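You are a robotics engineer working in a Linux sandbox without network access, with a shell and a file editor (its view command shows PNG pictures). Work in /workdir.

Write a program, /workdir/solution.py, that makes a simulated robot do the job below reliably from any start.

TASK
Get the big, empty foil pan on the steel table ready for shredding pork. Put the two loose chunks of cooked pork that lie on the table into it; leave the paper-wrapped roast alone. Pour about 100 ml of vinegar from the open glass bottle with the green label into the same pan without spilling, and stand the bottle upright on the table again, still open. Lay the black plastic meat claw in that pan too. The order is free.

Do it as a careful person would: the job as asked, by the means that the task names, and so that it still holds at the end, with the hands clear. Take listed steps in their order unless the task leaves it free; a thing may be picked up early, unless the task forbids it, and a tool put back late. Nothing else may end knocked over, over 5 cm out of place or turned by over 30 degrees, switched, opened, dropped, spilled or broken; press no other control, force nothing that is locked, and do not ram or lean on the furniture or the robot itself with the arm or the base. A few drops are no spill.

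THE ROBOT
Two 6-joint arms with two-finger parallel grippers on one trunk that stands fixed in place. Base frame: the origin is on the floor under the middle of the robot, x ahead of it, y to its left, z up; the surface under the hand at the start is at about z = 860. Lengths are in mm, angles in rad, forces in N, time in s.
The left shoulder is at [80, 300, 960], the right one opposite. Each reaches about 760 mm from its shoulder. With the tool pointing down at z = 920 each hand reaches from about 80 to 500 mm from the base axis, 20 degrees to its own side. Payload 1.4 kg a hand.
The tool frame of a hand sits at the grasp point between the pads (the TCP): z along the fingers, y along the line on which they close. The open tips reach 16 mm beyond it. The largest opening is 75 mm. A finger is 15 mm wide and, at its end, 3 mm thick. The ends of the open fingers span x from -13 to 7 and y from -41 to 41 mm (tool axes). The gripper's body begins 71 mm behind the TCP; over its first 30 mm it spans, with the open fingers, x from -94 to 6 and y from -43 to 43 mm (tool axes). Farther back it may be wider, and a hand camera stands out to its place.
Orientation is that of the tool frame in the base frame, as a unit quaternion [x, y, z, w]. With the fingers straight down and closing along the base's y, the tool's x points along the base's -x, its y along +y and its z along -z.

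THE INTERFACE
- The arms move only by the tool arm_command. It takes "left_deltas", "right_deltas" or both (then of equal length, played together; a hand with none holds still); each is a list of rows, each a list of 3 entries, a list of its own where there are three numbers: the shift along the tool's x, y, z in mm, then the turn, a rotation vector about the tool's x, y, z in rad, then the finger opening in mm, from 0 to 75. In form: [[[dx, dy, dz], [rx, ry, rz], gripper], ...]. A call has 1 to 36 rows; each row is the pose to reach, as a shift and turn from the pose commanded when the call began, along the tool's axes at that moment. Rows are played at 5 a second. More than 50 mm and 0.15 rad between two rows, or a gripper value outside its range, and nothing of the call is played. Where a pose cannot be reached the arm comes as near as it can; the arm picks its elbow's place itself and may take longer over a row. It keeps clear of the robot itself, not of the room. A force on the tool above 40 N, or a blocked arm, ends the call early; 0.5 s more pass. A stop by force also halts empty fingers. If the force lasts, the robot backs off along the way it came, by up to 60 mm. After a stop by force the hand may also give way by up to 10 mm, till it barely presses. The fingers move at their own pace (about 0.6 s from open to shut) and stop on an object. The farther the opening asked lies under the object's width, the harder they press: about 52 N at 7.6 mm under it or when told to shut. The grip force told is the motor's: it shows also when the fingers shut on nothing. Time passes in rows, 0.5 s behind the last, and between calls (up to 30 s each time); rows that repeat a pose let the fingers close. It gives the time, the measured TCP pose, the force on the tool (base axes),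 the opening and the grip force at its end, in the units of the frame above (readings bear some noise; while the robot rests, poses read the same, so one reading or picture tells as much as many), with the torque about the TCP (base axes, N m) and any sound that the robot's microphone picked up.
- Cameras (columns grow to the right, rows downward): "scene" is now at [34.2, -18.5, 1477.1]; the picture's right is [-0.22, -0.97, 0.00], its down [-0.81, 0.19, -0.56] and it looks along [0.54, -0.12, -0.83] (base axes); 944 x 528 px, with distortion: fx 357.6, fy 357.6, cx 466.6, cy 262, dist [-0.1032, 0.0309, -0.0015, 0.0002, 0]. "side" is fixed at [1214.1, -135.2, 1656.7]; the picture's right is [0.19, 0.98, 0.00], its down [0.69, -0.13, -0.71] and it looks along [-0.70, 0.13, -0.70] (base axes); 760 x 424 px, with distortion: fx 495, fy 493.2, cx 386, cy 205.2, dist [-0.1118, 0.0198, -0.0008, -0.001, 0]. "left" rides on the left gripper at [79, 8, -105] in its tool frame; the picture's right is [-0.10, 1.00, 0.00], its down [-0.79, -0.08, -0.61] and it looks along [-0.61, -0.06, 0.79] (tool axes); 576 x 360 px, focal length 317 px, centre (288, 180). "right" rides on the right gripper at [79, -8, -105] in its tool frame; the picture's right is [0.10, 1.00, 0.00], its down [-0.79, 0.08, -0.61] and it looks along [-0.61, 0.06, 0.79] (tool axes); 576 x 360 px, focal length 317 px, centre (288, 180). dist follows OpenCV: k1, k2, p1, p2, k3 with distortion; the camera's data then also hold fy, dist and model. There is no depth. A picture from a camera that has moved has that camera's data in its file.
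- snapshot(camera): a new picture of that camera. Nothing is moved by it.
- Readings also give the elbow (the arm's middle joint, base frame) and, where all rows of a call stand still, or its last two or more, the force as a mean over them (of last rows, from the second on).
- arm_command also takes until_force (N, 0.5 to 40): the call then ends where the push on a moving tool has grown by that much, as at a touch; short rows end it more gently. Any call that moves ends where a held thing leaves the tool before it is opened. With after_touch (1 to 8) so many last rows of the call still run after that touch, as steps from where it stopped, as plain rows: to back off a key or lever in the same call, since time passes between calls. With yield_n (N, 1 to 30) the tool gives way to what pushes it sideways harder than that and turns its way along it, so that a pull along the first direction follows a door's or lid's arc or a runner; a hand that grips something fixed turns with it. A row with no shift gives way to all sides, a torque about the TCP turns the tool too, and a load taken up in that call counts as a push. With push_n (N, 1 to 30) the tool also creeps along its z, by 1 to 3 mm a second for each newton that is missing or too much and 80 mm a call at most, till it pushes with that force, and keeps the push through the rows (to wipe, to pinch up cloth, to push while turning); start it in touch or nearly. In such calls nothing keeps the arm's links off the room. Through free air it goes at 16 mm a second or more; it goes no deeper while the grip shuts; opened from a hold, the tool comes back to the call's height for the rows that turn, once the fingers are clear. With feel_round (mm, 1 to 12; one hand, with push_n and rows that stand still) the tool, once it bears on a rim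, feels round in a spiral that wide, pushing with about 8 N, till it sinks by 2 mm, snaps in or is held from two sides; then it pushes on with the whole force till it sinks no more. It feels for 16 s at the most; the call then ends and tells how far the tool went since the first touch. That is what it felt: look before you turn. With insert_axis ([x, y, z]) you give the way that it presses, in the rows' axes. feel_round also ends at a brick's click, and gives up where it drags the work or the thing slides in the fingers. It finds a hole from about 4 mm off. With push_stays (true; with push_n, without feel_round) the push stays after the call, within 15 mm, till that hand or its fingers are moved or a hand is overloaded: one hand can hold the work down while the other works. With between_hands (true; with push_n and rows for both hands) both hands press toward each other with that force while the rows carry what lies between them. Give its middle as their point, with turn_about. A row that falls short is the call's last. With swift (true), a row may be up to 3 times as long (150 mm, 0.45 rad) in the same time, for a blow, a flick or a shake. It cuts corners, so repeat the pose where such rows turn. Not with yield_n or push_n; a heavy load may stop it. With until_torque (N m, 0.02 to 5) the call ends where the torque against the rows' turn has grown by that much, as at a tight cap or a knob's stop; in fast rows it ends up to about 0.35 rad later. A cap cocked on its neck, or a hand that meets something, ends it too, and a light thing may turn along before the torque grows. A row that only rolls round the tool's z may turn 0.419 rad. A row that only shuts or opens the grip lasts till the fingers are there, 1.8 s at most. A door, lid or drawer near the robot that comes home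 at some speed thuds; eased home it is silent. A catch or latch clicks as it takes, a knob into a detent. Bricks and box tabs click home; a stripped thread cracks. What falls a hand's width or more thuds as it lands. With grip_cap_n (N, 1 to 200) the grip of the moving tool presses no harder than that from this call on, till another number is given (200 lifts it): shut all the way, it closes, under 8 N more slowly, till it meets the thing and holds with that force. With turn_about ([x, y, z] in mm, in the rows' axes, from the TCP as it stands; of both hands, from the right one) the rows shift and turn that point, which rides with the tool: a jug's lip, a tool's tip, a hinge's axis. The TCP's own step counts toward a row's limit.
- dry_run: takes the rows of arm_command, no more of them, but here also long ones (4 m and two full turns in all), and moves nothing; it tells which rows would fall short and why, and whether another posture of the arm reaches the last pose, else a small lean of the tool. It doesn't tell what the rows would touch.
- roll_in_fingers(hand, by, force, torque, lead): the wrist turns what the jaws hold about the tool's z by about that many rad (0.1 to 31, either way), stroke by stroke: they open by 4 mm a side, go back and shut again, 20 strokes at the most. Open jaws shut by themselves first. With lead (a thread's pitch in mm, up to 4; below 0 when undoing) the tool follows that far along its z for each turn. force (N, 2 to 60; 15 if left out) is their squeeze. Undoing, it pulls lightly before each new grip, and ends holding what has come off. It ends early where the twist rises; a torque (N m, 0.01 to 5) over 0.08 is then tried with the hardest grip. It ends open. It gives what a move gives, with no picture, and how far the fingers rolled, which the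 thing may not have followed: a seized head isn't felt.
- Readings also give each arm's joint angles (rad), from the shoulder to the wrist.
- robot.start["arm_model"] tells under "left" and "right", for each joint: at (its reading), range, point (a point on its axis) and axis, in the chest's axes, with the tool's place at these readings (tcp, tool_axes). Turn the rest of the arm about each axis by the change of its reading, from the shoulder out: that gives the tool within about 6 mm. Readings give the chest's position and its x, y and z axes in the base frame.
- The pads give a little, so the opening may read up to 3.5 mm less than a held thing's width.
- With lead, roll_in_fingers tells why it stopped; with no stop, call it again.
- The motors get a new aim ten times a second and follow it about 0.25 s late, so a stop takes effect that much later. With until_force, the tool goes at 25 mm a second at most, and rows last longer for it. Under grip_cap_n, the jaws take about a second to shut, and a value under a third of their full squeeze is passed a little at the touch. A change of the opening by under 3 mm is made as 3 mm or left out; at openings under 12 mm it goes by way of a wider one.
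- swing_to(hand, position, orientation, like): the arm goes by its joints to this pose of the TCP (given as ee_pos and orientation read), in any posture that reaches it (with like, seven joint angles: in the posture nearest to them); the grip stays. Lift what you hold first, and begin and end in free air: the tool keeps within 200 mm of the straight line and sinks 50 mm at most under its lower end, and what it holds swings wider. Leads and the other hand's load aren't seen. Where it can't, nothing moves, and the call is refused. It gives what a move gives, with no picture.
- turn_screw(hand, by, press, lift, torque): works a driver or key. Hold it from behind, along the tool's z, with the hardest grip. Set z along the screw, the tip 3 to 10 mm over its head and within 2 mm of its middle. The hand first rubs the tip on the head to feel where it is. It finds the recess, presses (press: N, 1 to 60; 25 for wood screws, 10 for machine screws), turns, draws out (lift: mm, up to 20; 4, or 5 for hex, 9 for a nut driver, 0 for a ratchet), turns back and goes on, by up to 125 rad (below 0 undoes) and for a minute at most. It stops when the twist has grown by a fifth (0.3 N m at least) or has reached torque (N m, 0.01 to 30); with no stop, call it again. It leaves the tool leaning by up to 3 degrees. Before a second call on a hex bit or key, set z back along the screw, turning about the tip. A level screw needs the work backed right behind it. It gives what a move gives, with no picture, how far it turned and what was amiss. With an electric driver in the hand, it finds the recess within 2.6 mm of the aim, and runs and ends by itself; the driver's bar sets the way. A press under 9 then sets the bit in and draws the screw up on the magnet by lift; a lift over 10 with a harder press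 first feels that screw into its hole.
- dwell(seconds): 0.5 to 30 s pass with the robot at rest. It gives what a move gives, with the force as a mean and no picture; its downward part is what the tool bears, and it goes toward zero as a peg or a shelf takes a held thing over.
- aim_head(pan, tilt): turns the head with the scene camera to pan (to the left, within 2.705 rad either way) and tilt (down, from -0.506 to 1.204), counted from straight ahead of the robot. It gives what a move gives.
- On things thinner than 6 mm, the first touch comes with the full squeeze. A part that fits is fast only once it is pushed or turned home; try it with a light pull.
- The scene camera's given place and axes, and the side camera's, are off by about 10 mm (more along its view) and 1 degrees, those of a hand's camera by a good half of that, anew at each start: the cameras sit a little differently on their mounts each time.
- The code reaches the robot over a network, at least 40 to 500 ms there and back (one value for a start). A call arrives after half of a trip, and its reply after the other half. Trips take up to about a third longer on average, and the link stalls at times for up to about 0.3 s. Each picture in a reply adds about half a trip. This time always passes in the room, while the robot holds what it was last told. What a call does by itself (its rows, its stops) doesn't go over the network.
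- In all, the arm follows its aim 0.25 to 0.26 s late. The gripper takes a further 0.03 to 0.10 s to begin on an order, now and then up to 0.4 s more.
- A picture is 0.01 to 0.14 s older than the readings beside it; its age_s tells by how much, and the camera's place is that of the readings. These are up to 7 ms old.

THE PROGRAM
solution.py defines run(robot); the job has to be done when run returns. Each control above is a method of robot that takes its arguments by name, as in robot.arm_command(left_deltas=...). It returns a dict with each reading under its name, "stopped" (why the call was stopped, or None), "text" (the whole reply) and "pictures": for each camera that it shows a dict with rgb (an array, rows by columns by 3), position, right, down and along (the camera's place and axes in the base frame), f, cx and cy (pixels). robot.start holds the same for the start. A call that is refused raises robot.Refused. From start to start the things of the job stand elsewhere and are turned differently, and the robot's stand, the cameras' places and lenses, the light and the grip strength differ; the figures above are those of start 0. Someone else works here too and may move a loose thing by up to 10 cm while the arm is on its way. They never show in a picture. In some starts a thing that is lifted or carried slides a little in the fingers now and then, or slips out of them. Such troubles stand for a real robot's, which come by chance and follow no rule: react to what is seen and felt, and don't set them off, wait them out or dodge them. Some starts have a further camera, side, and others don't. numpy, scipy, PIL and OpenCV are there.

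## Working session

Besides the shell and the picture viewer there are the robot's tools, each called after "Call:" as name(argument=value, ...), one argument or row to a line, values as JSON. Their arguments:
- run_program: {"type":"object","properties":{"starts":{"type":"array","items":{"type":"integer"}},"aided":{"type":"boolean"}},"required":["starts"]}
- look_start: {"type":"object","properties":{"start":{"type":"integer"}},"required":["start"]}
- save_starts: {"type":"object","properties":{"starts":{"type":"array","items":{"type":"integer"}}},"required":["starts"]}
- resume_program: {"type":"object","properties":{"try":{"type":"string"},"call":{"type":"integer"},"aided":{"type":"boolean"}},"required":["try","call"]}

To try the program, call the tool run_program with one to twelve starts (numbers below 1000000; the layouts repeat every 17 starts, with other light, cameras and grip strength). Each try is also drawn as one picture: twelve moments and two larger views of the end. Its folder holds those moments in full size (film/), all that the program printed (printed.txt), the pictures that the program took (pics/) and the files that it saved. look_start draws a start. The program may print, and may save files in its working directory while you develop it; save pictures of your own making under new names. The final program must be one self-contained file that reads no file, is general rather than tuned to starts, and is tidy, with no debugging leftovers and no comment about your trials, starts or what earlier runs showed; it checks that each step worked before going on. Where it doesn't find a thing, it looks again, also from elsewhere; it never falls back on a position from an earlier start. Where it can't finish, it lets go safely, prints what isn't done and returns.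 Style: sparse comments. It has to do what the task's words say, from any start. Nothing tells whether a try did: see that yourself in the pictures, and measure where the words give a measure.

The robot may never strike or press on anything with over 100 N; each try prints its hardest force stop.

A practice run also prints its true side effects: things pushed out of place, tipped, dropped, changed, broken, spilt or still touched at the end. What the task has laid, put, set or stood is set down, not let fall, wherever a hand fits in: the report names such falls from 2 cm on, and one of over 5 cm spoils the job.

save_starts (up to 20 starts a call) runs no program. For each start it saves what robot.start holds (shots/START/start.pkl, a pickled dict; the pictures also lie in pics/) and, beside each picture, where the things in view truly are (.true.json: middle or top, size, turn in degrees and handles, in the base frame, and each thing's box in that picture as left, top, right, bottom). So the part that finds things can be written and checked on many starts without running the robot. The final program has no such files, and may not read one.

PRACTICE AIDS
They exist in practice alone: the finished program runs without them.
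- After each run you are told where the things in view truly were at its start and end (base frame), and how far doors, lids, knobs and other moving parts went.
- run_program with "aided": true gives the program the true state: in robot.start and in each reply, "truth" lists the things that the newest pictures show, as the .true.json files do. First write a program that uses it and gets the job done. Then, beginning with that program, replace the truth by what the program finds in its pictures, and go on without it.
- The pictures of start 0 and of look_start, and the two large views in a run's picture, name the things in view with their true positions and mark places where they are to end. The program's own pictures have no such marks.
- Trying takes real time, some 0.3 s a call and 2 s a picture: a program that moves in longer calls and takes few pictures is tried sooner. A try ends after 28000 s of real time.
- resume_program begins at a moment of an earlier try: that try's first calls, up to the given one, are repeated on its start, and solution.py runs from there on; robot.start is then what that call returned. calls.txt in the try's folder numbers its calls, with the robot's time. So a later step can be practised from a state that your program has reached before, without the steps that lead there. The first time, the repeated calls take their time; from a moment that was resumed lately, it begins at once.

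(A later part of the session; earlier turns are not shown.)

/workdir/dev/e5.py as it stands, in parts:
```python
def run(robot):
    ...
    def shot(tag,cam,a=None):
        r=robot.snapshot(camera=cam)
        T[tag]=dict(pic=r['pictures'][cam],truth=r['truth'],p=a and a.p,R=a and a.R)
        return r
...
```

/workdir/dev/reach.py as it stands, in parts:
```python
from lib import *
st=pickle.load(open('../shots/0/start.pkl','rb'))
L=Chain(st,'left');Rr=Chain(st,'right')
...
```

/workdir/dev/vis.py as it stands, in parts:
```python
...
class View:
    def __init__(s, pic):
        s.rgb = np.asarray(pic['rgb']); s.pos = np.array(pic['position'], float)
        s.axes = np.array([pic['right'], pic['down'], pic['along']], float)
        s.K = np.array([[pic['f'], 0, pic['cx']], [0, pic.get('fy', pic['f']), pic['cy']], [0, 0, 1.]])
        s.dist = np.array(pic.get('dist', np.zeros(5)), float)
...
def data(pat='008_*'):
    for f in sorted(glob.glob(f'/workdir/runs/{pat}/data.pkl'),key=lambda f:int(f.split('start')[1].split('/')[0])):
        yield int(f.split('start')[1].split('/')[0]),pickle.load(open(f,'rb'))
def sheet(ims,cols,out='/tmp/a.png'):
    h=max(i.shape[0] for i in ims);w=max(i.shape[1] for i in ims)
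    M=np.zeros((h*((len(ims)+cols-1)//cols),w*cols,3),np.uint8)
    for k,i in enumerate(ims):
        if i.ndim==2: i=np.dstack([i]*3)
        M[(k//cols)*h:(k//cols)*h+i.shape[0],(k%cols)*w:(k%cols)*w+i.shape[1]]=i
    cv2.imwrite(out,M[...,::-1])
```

View /tmp/a.png

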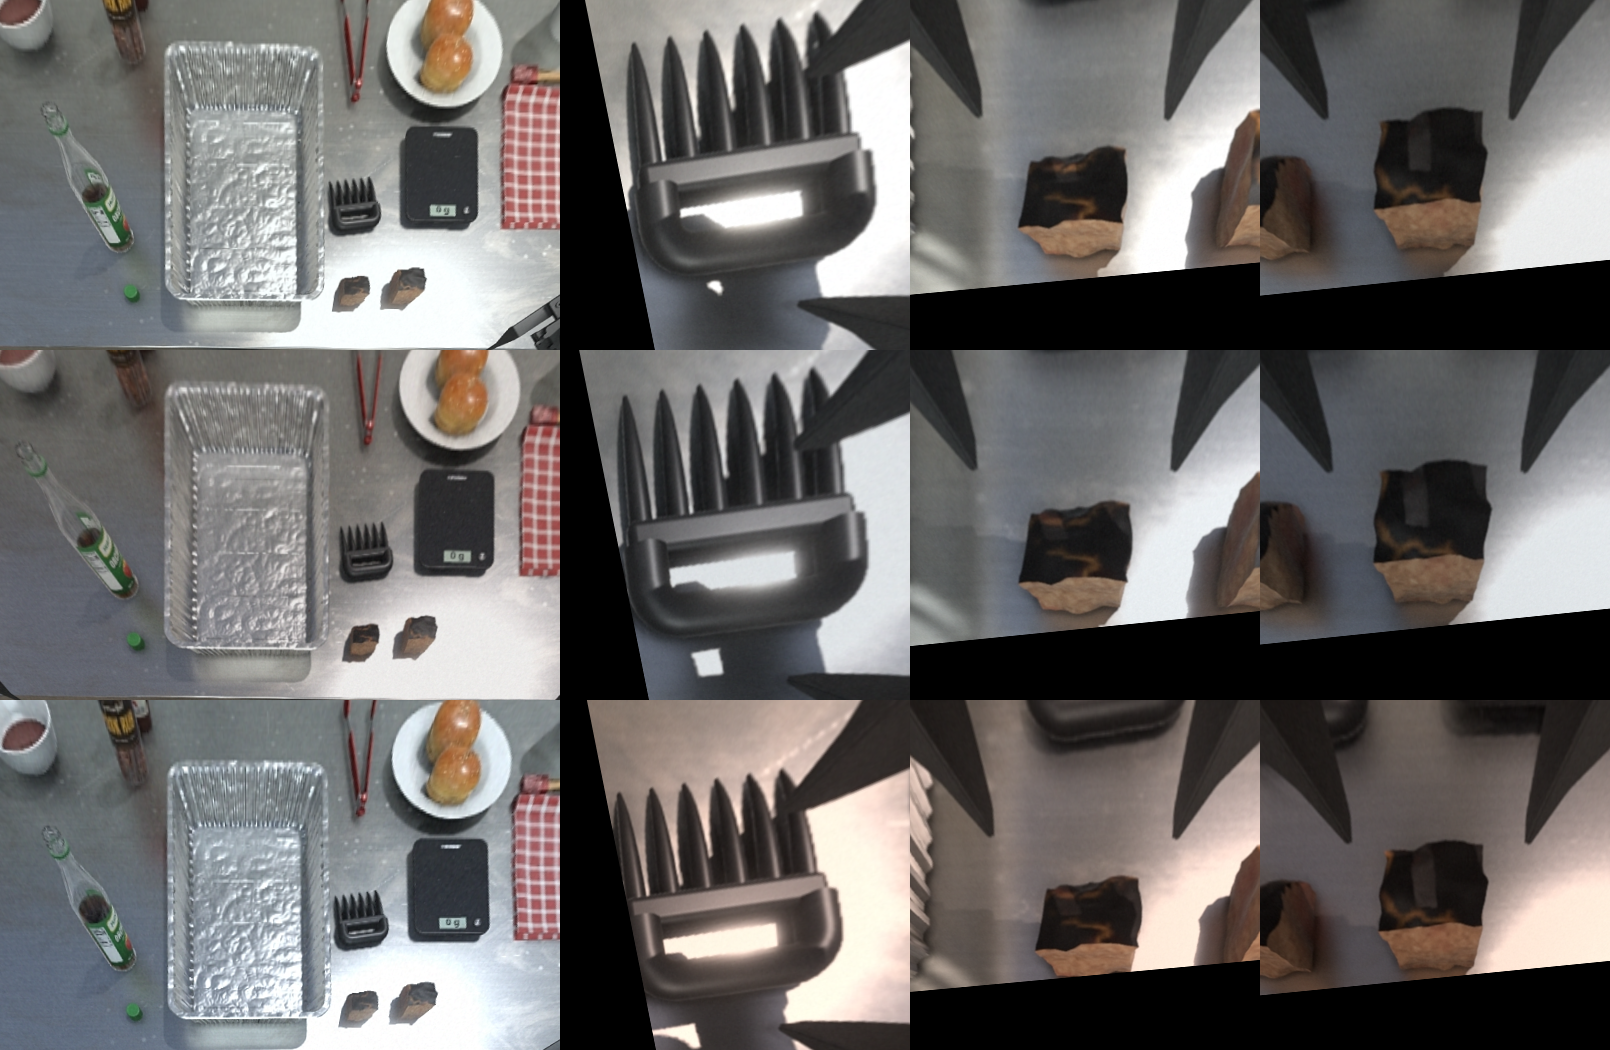

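```bash
cd /workdir/dev; cat > t2.py <<'E'
from vis import *
import json,os
L=[]
for s in os.listdir('../shots'):
    d=pickle.load(open(f'../shots/{s}/start.pkl','rb')); p=d['pictures']['side']
    for t in json.load(open(f'../shots/{s}/pics/000_side.true.json'))['things']:
        if 'pork' in t['name'] and t['size'][0]==65 and 'box' in t:
            b=t['box']; r=np.array(p['position'])-t['centre']; L.append((b[2]-b[0],s,b,np.degrees(np.arctan2(r[1],r[0])),p['rgb']))
L.sort(key=lambda l:-l[0]); L=sorted(L[:12],key=lambda l:l[3]); ims=[]
for w,s,b,az,rgb in L:
    cx,cy=(b[0]+b[2])//2,(b[1]+b[3])//2
    im=cv2.resize(rgb[max(cy-30,0):cy+30,max(cx-30,0):cx+30],None,fx=4,fy=4,interpolation=cv2.INTER_CUBIC)
    im=(255*(im/255.)**.7).astype(np.uint8)
    cv2.putText(im,'%d'%az,(5,20),0,.6,(255,255,0),1); ims.append(im)
for s,T in data():
    if s in(0,9,14):
        for t in ('p1a','p1b'):
            im=T[t]['pic']['rgb'][:180,396:]; ims.append(cv2.resize((255*(im/255.)**.7).astype(np.uint8),(240,240)))
sheet(ims,6)
E
python3 t2.py
```

```text
(no output)
```

View /tmp/a.png

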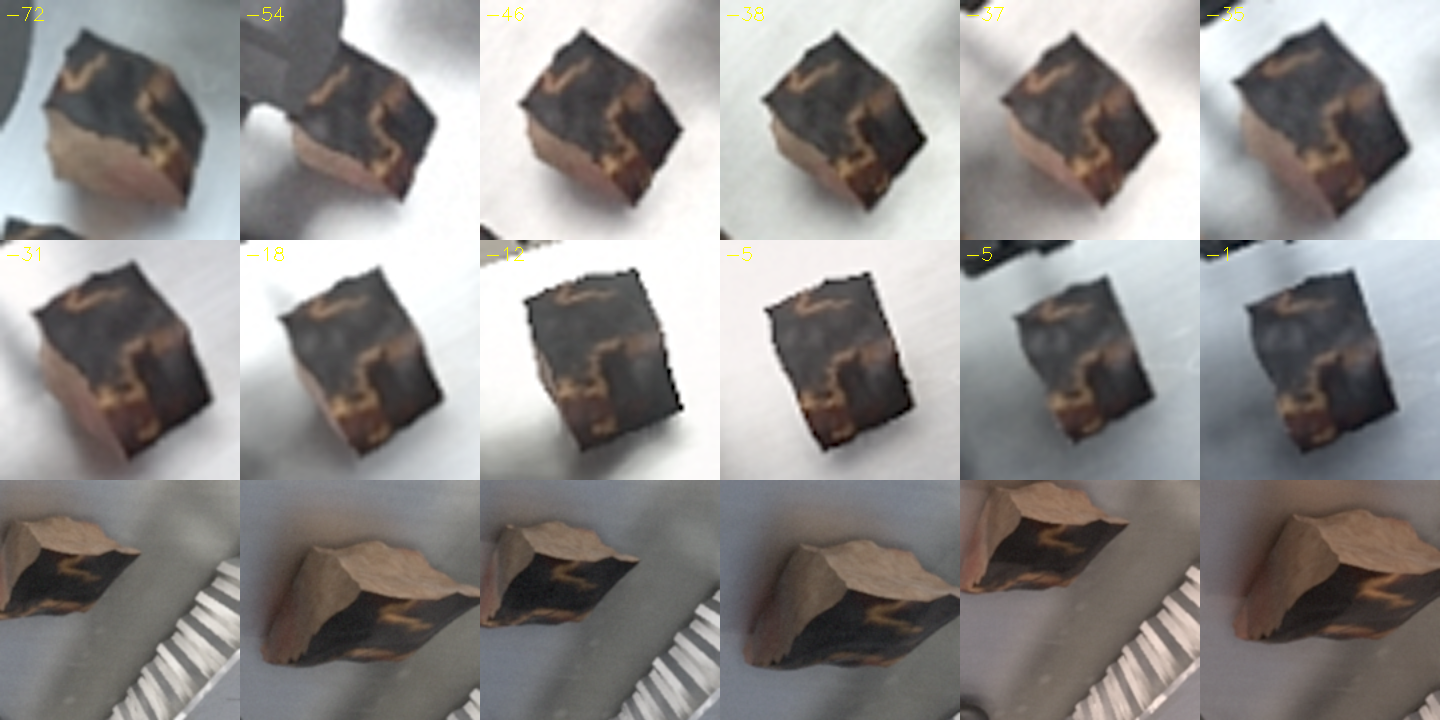

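```bash
cd /workdir; ls; ls dev runs; cat dev/lib.py
```

```text
dev
pics
runs
shots
solution.py
start0
dev:
crops.py
dm.py
e1.py
e2.py
e3.py
e4.py
e5.py
lib.py
mk.sh
mont.py
reach.py
summ.py
t1.py
t2.py
vis.py

runs:
003_start0
004_start1
005_start1
006_start1
007_start1
008_start0
008_start10
008_start12
008_start14
008_start16
008_start2
008_start29
008_start3
008_start5
008_start7
008_start8
008_start9
import numpy as np, cv2, pickle
from scipy.spatial.transform import Rotation as Rot

UP = np.array([0., 0., 1.])
def unit(v):
    v = np.asarray(v, float); return v / np.linalg.norm(v)
def rot(v): return Rot.from_rotvec(np.asarray(v, float)).as_matrix()
def rotvec(R): return Rot.from_matrix(R).as_rotvec()
def tool(heading=0., lean=0., roll=0.):
    """lean from straight down toward heading, roll about own z (degrees)"""
    h, l, r = np.radians([heading, lean, roll])
    return rot([0, 0, h]) @ rot([0, -l, 0]) @ np.diag([-1., 1, -1]) @ rot([0, 0, r])

class Chain:
    def __init__(s, start, side):
        m = start['arm_model'][side]
        k = [i for i, a in enumerate(m['axis']) if np.linalg.norm(a) > .5]
        s.k = k
        o = np.array(start['chest position']); C = np.array(start['chest axes']).T
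        s.q0 = np.array(m['at'])[k]; s.range = np.array(m['range'])[k]
        s.pt = np.array(m['point'])[k] @ C.T + o
        s.ax = np.array([unit(a) for a in np.array(m['axis'])[k]]) @ C.T
        s.p0 = C @ m['tcp'] + o; s.R0 = Rot.from_matrix(C @ np.array(m['tool_axes']).T).as_matrix()
    def fk(s, q):
        R, t = np.eye(3), np.zeros(3); P = []; A = []
        for a, p, Ri in zip(s.ax, s.pt, rot(s.ax * (q - s.q0)[:, None])):
            P.append(R @ p + t); A.append(R @ a)
            t = t + R @ (p - Ri @ p); R = R @ Ri
        return R @ s.p0 + t, R @ s.R0, np.array(P), np.array(A)
    def ik(s, p, R, q=None):
        q = (s.q0 if q is None else q).copy()
        for _ in range(60):
            pc, Rc, P, A = s.fk(q)
            e = np.r_[(p - pc) / 300, rotvec(R @ Rc.T)]
            if np.abs(e).max() < 2e-5: return q
            J = np.vstack([np.cross(A, pc - P).T / 300, A.T])
            d = J.T @ np.linalg.solve(J @ J.T + 1e-4 * np.eye(6), e)
            q = np.clip(q + d * min(1, .5 / np.abs(d).max()), *s.range.T)
        return None

class Arm:
    def __init__(s, robot, side):
        s.robot, s.side = robot, side
        s.chain = Chain(robot.start, side)
        s.read(robot.start); s.cp, s.cR = s.p.copy(), s.R.copy(); s.grip = 75.
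    def read(s, r):
        s.last = r; k = s.side + '_'
        s.p = np.array(r[k + 'ee_pos']); s.R = Rot.from_quat(r[k + 'orientation']).as_matrix()
        s.width = r[k + 'gripper_width']; s.q = np.array(r[k + 'joint angles'])[s.chain.k]
        s.force = np.array(r[k + 'force'])
    def line(s, p, R, step=30., turn=.12, p0=None, R0=None):
        p0 = s.cp if p0 is None else p0; R0 = s.cR if R0 is None else R0
        w = rotvec(R0.T @ R)
        n = int(max(1, np.ceil(max(np.linalg.norm(p - p0) / step, np.linalg.norm(w) / turn))))
        return [(p0 + (p - p0) * i / n, R0 @ rot(w * i / n)) for i in range(1, n + 1)]
    def play(s, poses, **kw):
        for i in range(0, len(poses), 36):
            part = poses[i:i + 36]
            rows = [[(s.cR.T @ (p - s.cp)).tolist(), rotvec(s.cR.T @ R).tolist(), float(s.grip)] for p, R in part]
            r = s.robot.arm_command(**{s.side + '_deltas': rows}, **kw)
            s.read(r)
            if r['stopped']:
                print('STOP', r['stopped']); s.cp, s.cR = s.p.copy(), s.R.copy(); return r['stopped']
            s.cp, s.cR = np.array(part[-1][0], float), part[-1][1]
    def move(s, p, R=None, step=30., turn=.12, **kw):
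        R = s.cR if R is None else R
        return s.play(s.line(np.array(p, float), R, step, turn), **kw)
    def settle(s, p, R, n=2, tol=1.5):
        for _ in range(n):
            e = p - s.p; w = rotvec(R @ s.R.T)
            if np.linalg.norm(e) < tol and np.linalg.norm(w) < .01: break
            s.move(s.cp + e, rot(w) @ s.cR)
    def fingers(s, w, n=1, **kw):
        s.grip = w; return s.play([(s.cp, s.cR)] * n, **kw)
    def log(s, tag=''):
        print(tag, s.side, 't', s.last['time'], 'p', s.p.round(1), 'err', (s.p - s.cp).round(1), np.degrees(rotvec(s.R @ s.cR.T)).round(1), 'w', s.width, 'ff', s.last[s.side + '_finger_force'], 'F', s.force, 'q', s.q.round(2))

KP = np.array([80, 80, 80, 10, 10, 10.])
def sagged(a, p, R, m, com):
    q = a.chain.ik(p, R, a.q)
    pc, Rc, P, A = a.chain.fk(q)
    tau = np.cross(A, p + R @ com - P)[:, 2] * 9.81 * m / 1000
    return a.chain.fk(q + tau / KP)[:2]
LOG = []
def rec(a, tag, **k):
    LOG.append(dict(tag=tag, side=a.side, cp=a.cp.copy(), cR=a.cR.copy(), r={k: v for k, v in a.last.items() if k != 'pictures'}, **k))
    pickle.dump(LOG, open('log.pkl', 'wb'))
def truth(r, name): return [t for t in r['truth'] if name in t['name']]
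```

```bash
cd /workdir; cat dev/vis.py; cat dev/e5.py; cat dev/mk.sh; cat dev/dm.py dev/mont.py
```

```text
from lib import *
import glob
TABLE=860.
class View:
    def __init__(s, pic):
        s.rgb = np.asarray(pic['rgb']); s.pos = np.array(pic['position'], float)
        s.axes = np.array([pic['right'], pic['down'], pic['along']], float)
        s.K = np.array([[pic['f'], 0, pic['cx']], [0, pic.get('fy', pic['f']), pic['cy']], [0, 0, 1.]])
        s.dist = np.array(pic.get('dist', np.zeros(5)), float)
    def pixels(s, P):
        c = (np.asarray(P, float) - s.pos) @ s.axes.T
        z = np.maximum(c[..., 2], 1.); x, y = c[..., 0] / z, c[..., 1] / z
        r = np.minimum(x * x + y * y, 4); k1, k2, p1, p2, k3 = s.dist
        x, y = x * k + 2 * p1 * x * y + p2 * (r + 2 * x * x), y * k + p1 * (r + 2 * y * y) + 2 * p2 * x * y
        return np.stack([x * s.K[0, 0] + s.K[0, 2], y * s.K[1, 1] + s.K[1, 2]], -1)
    def rays(s, uv):
        n = cv2.undistortPoints(np.array(uv, float).reshape(-1, 1, 2), s.K, s.dist)[:, 0]
        return np.c_[n, np.ones(len(n))] @ s.axes
    def plane(s, img, z, lo, hi, res):
        X, Y = np.meshgrid(np.arange(lo[0], hi[0], res), np.arange(lo[1], hi[1], res), indexing='ij')
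        uv = s.pixels(np.dstack([X, Y, X * 0 + z])).astype(np.float32)
        return cv2.remap(img, uv, None, cv2.INTER_LINEAR)
def data(pat='008_*'):
    for f in sorted(glob.glob(f'/workdir/runs/{pat}/data.pkl'),key=lambda f:int(f.split('start')[1].split('/')[0])):
        yield int(f.split('start')[1].split('/')[0]),pickle.load(open(f,'rb'))
def sheet(ims,cols,out='/tmp/a.png'):
    h=max(i.shape[0] for i in ims);w=max(i.shape[1] for i in ims)
    M=np.zeros((h*((len(ims)+cols-1)//cols),w*cols,3),np.uint8)
    for k,i in enumerate(ims):
        if i.ndim==2: i=np.dstack([i]*3)
        M[(k//cols)*h:(k//cols)*h+i.shape[0],(k%cols)*w:(k%cols)*w+i.shape[1]]=i
    cv2.imwrite(out,M[...,::-1])

def run(robot):
    np.set_printoptions(precision=2,suppress=True)
    L,Rr=Arm(robot,'left'),Arm(robot,'right')
    T={}
    def shot(tag,cam,a=None):
        r=robot.snapshot(camera=cam)
        T[tag]=dict(pic=r['pictures'][cam],truth=r['truth'],p=a and a.p,R=a and a.R)
        return r
    for a,s in((L,1),(Rr,-1)):
        a.move(a.cp+[0,0,110])
        a.move([200,s*500,1020],tool(s*55,15,0))
    robot.aim_head(pan=0,tilt=.85)
    r=shot('scene','scene')
    b=np.array(truth(r,'bottle')[0]['centre'])
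    h=np.degrees(np.arctan2(b[1]-300,b[0]-60))-40; d=np.array([np.cos(np.radians(h)),np.sin(np.radians(h)),0])
    g=np.array([b[0],b[1],955.])
    L.move(g-170*d+[0,0,60],tool(h,55,0)); shot('b1','left',L)
    L.move(g-130*d+[0,0,20],tool(h,68,0)); shot('b2','left',L)
    L.move(g-75*d,tool(h,75,0)); shot('b3','left',L)
    L.move(g-170*d+[0,0,60],tool(h,55,0)); L.move([200,500,1020],tool(55,15,0))
    for i,t in enumerate(truth(r,'pork')):
        c=np.array(t['centre']); R=tool(0,10,0)
        Rr.move(c+[-10,0,130],R); shot(f'p{i}a','right',Rr)
        Rr.move(c+[0,0,60],R); shot(f'p{i}b','right',Rr)
        Rr.move(c+[0,0,130],R)
    t=truth(r,'claw')[0]; c=np.array(t['handles'][0]); h=np.degrees(np.arctan2(c[1]+300,c[0]-60))
    Rr.move(c+[-15,0,130],tool(h,25,90+h-8)); shot('ca','right',Rr)
    Rr.move(c+[0,0,55],tool(h,15,90+h-8)); shot('cb','right',Rr)
    shot('scene2','scene')
    pickle.dump(T,open('data.pkl','wb'))
#!/bin/bash
cd /workdir/dev; cat lib.py $1 > ../solution.py
import sys,glob,pickle,numpy as np
from PIL import Image, ImageDraw
out,cols,sc,tags,starts=sys.argv[1],int(sys.argv[2]),float(sys.argv[3]),sys.argv[4].split(','),sys.argv[5].split(',')
ims=[]
for s in starts:
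    T=pickle.load(open(f'/workdir/runs/008_start{s}/data.pkl','rb'))
    for t in tags: ims.append((s+' '+t,Image.fromarray(T[t]['pic']['rgb'])))
w=int(ims[0][1].width*sc);h=int(ims[0][1].height*sc)
M=Image.new('RGB',(w*cols,h*((len(ims)+cols-1)//cols)))
for k,(f,i) in enumerate(ims):
    i=i.resize((w,h),Image.LANCZOS); ImageDraw.Draw(i).text((3,3),f,fill='yellow'); M.paste(i,((k%cols)*w,(k//cols)*h))
M.save(out)
import sys,glob
from PIL import Image, ImageDraw
# mont.py out cols scale files...
out,cols,sc=sys.argv[1],int(sys.argv[2]),float(sys.argv[3]); fs=sys.argv[4:]
ims=[Image.open(f).convert('RGB') for f in fs]
w=int(max(i.width for i in ims)*sc);h=int(max(i.height for i in ims)*sc)
M=Image.new('RGB',(w*cols,h*((len(ims)+cols-1)//cols)))
for k,(f,i) in enumerate(zip(fs,ims)):
    i=i.resize((int(i.width*sc),int(i.height*sc)),Image.LANCZOS); ImageDraw.Draw(i).text((3,3),f.split('/')[-1] if 'runs' not in f else f.split('/')[-3][4:]+' '+f.split('/')[-1],fill='yellow')
    M.paste(i,((k%cols)*w,(k//cols)*h))
M.save(out)
```

View /workdir/start0/pics/000_scene.png

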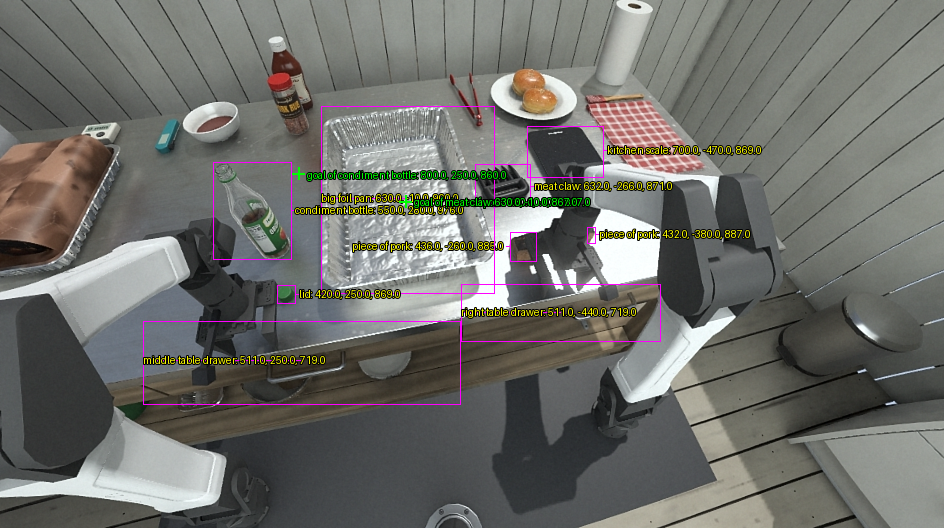

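```bash
cd /workdir/dev; python dm.py /tmp/a.png 2 1 scene 0,2,3,5; cat ../shots/0/pics/*scene.true.json | head -c 3000
```

```text
{"time_s": 0.0, "things": [{"name": "piece of pork", "centre": [436.0, -260.0, 885.0], "size": [65.0, 55.0, 49.0], "yaw": 0.0, "tilt": 0, "foot_top_z": [860.0, 909.0], "box": [510, 232, 536, 261]}, {"name": "big foil pan", "centre": [630.0, -10.0, 900.0], "size": [530.0, 330.0, 80.0], "yaw": 0.0, "tilt": 0, "foot_top_z": [860.0, 940.0], "box": [321, 106, 494, 293]}, {"name": "piece of pork", "centre": [432.0, -380.0, 887.0], "size": [55.0, 55.0, 54.0], "yaw": 0.0, "tilt": 0, "foot_top_z": [860.0, 914.0], "box": [587, 227, 595, 243]}, {"name": "condiment bottle", "centre": [550.0, 280.0, 976.0], "size": [66.0, 66.0, 233.0], "yaw": 0.0, "tilt": 0, "foot_top_z": [860.0, 1093.0], "box": [213, 162, 291, 259]}, {"name": "carving table", "top": [800.0, 250.0, 860.0], "size": [480.0, 2200.0], "yaw": 0.0}, {"name": "meat claw", "centre": [632.0, -266.0, 871.0], "size": [132.0, 126.0, 31.0], "yaw": 8.0, "tilt": 0, "foot_top_z": [856.0, 886.0], "handles": [[585.0, -273.0, 871.0]], "box": [475, 164, 530, 204]}, {"name": "lid", "centre": [420.0, 250.0, 869.0], "size": [32.0, 32.0, 18.0], "yaw": 0.0, "tilt": 0, "foot_top_z": [860.0, 878.0], "box": [277, 285, 295, 303]}, {"name": "middle table drawer", "centre": [511.0, 250.0, 719.0], "handles": [[290.0, 250.0, 745.0]], "moves": "slides", "axis": [-1.0, 0.0, 0.0], "now": 0.0, "shut_open": [0.0, 380.0], "box": [143, 321, 460, 404]}, {"name": "right table drawer", "centre": [511.0, -440.0, 719.0], "handles": [[290.0, -440.0, 745.0]], "moves": "slides", "axis": [-1.0, 0.0, 0.0], "now": 0.0, "shut_open": [0.0, 380.0], "box": [461, 284, 660, 341]}, {"name": "kitchen scale tare button", "centre": [614.0, -525.0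, 879.0], "handles": [[614.0, -525.0, 881.0]], "moves": "slides", "axis": [0.0, 0.0, -1.0], "now": -0.0, "shut_open": [0.0, 2.0]}, {"name": "kitchen scale", "centre": [700.0, -470.0, 869.0], "size": [170.0, 220.0, 18.0], "yaw": -90.0, "tilt": 0, "foot_top_z": [860.0, 878.0], "box": [527, 126, 603, 177]}]}
```

View /tmp/a.png

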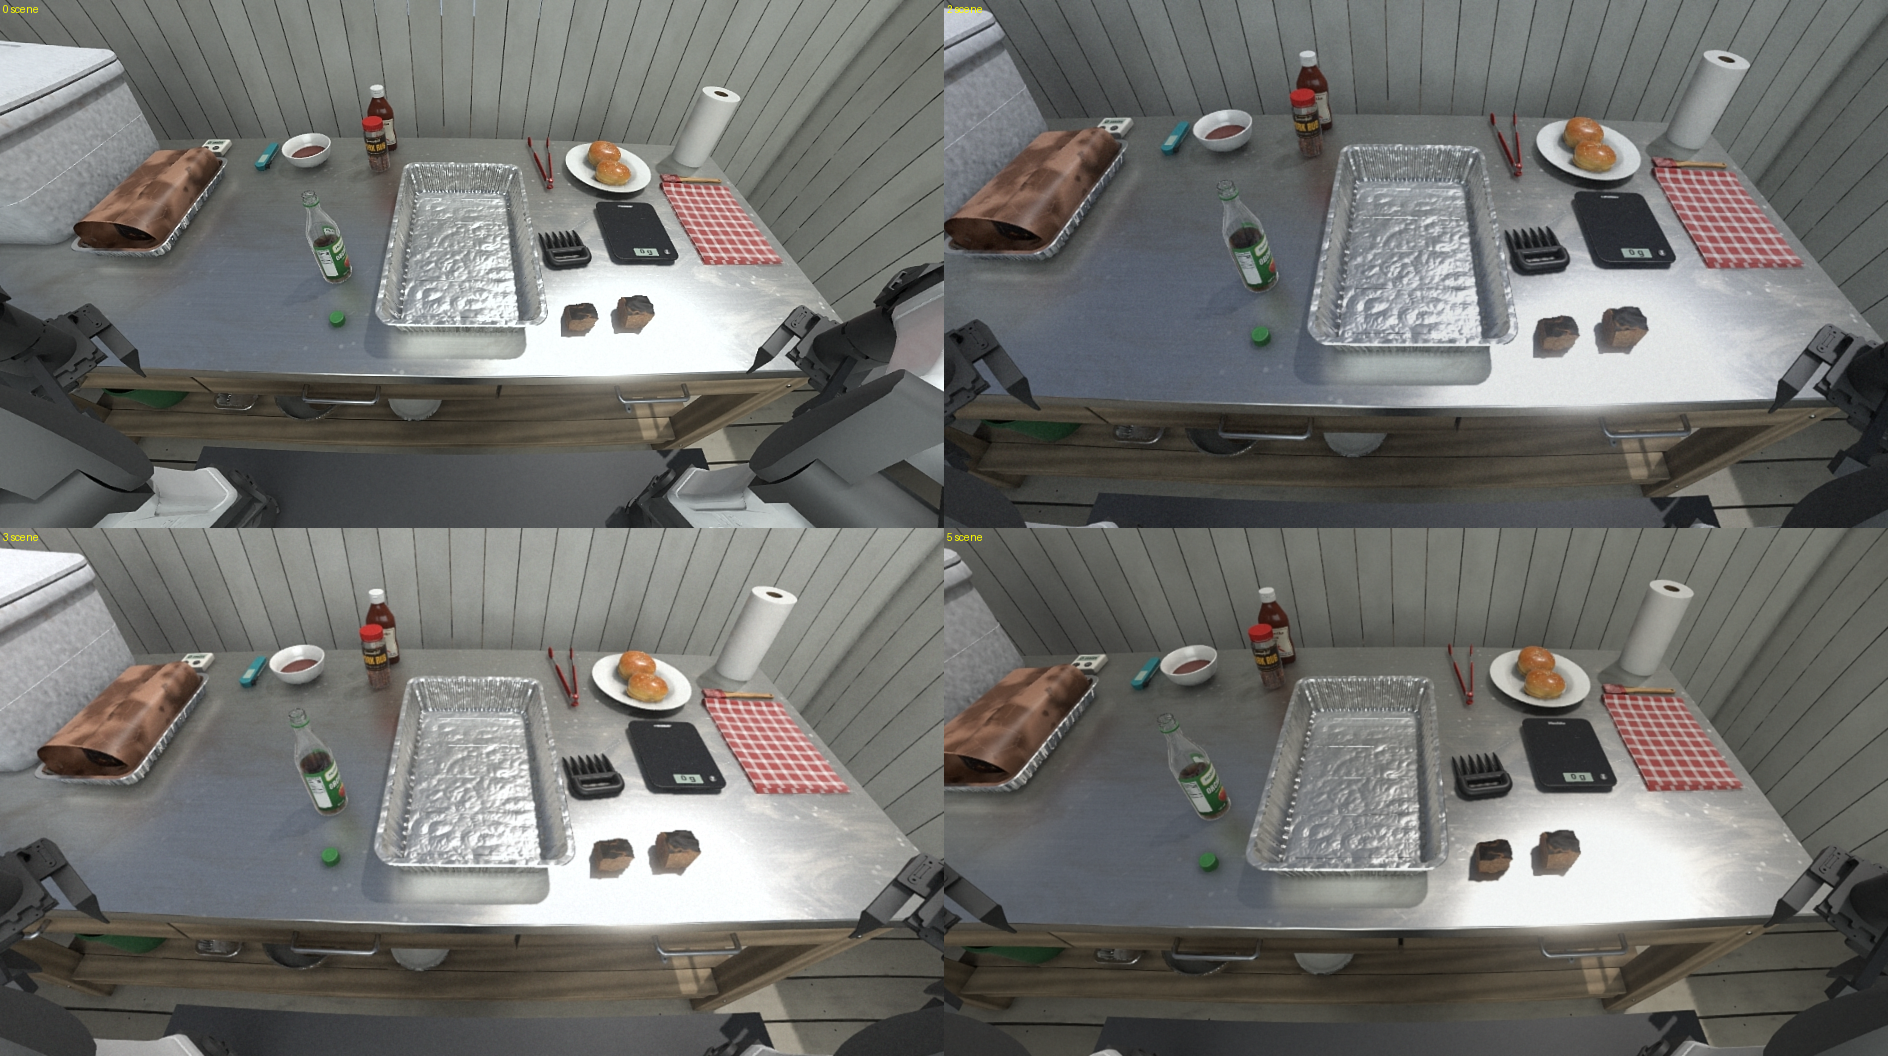

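```bash
cd /workdir/dev; python dm.py /tmp/a.png 3 1 b1,b2,b3 0,7,12,29; ls ../runs/007_start1/pics ../runs/006_start1/pics | head -60
```

```text
../runs/006_start1/pics:
000_left.json
000_left.png
000_right.json
000_right.png
000_scene.json
000_scene.png
000_side.json
000_side.png

../runs/007_start1/pics:
000_left.json
000_left.png
000_right.json
000_right.png
000_scene.json
000_scene.png
000_side.json
000_side.png
```

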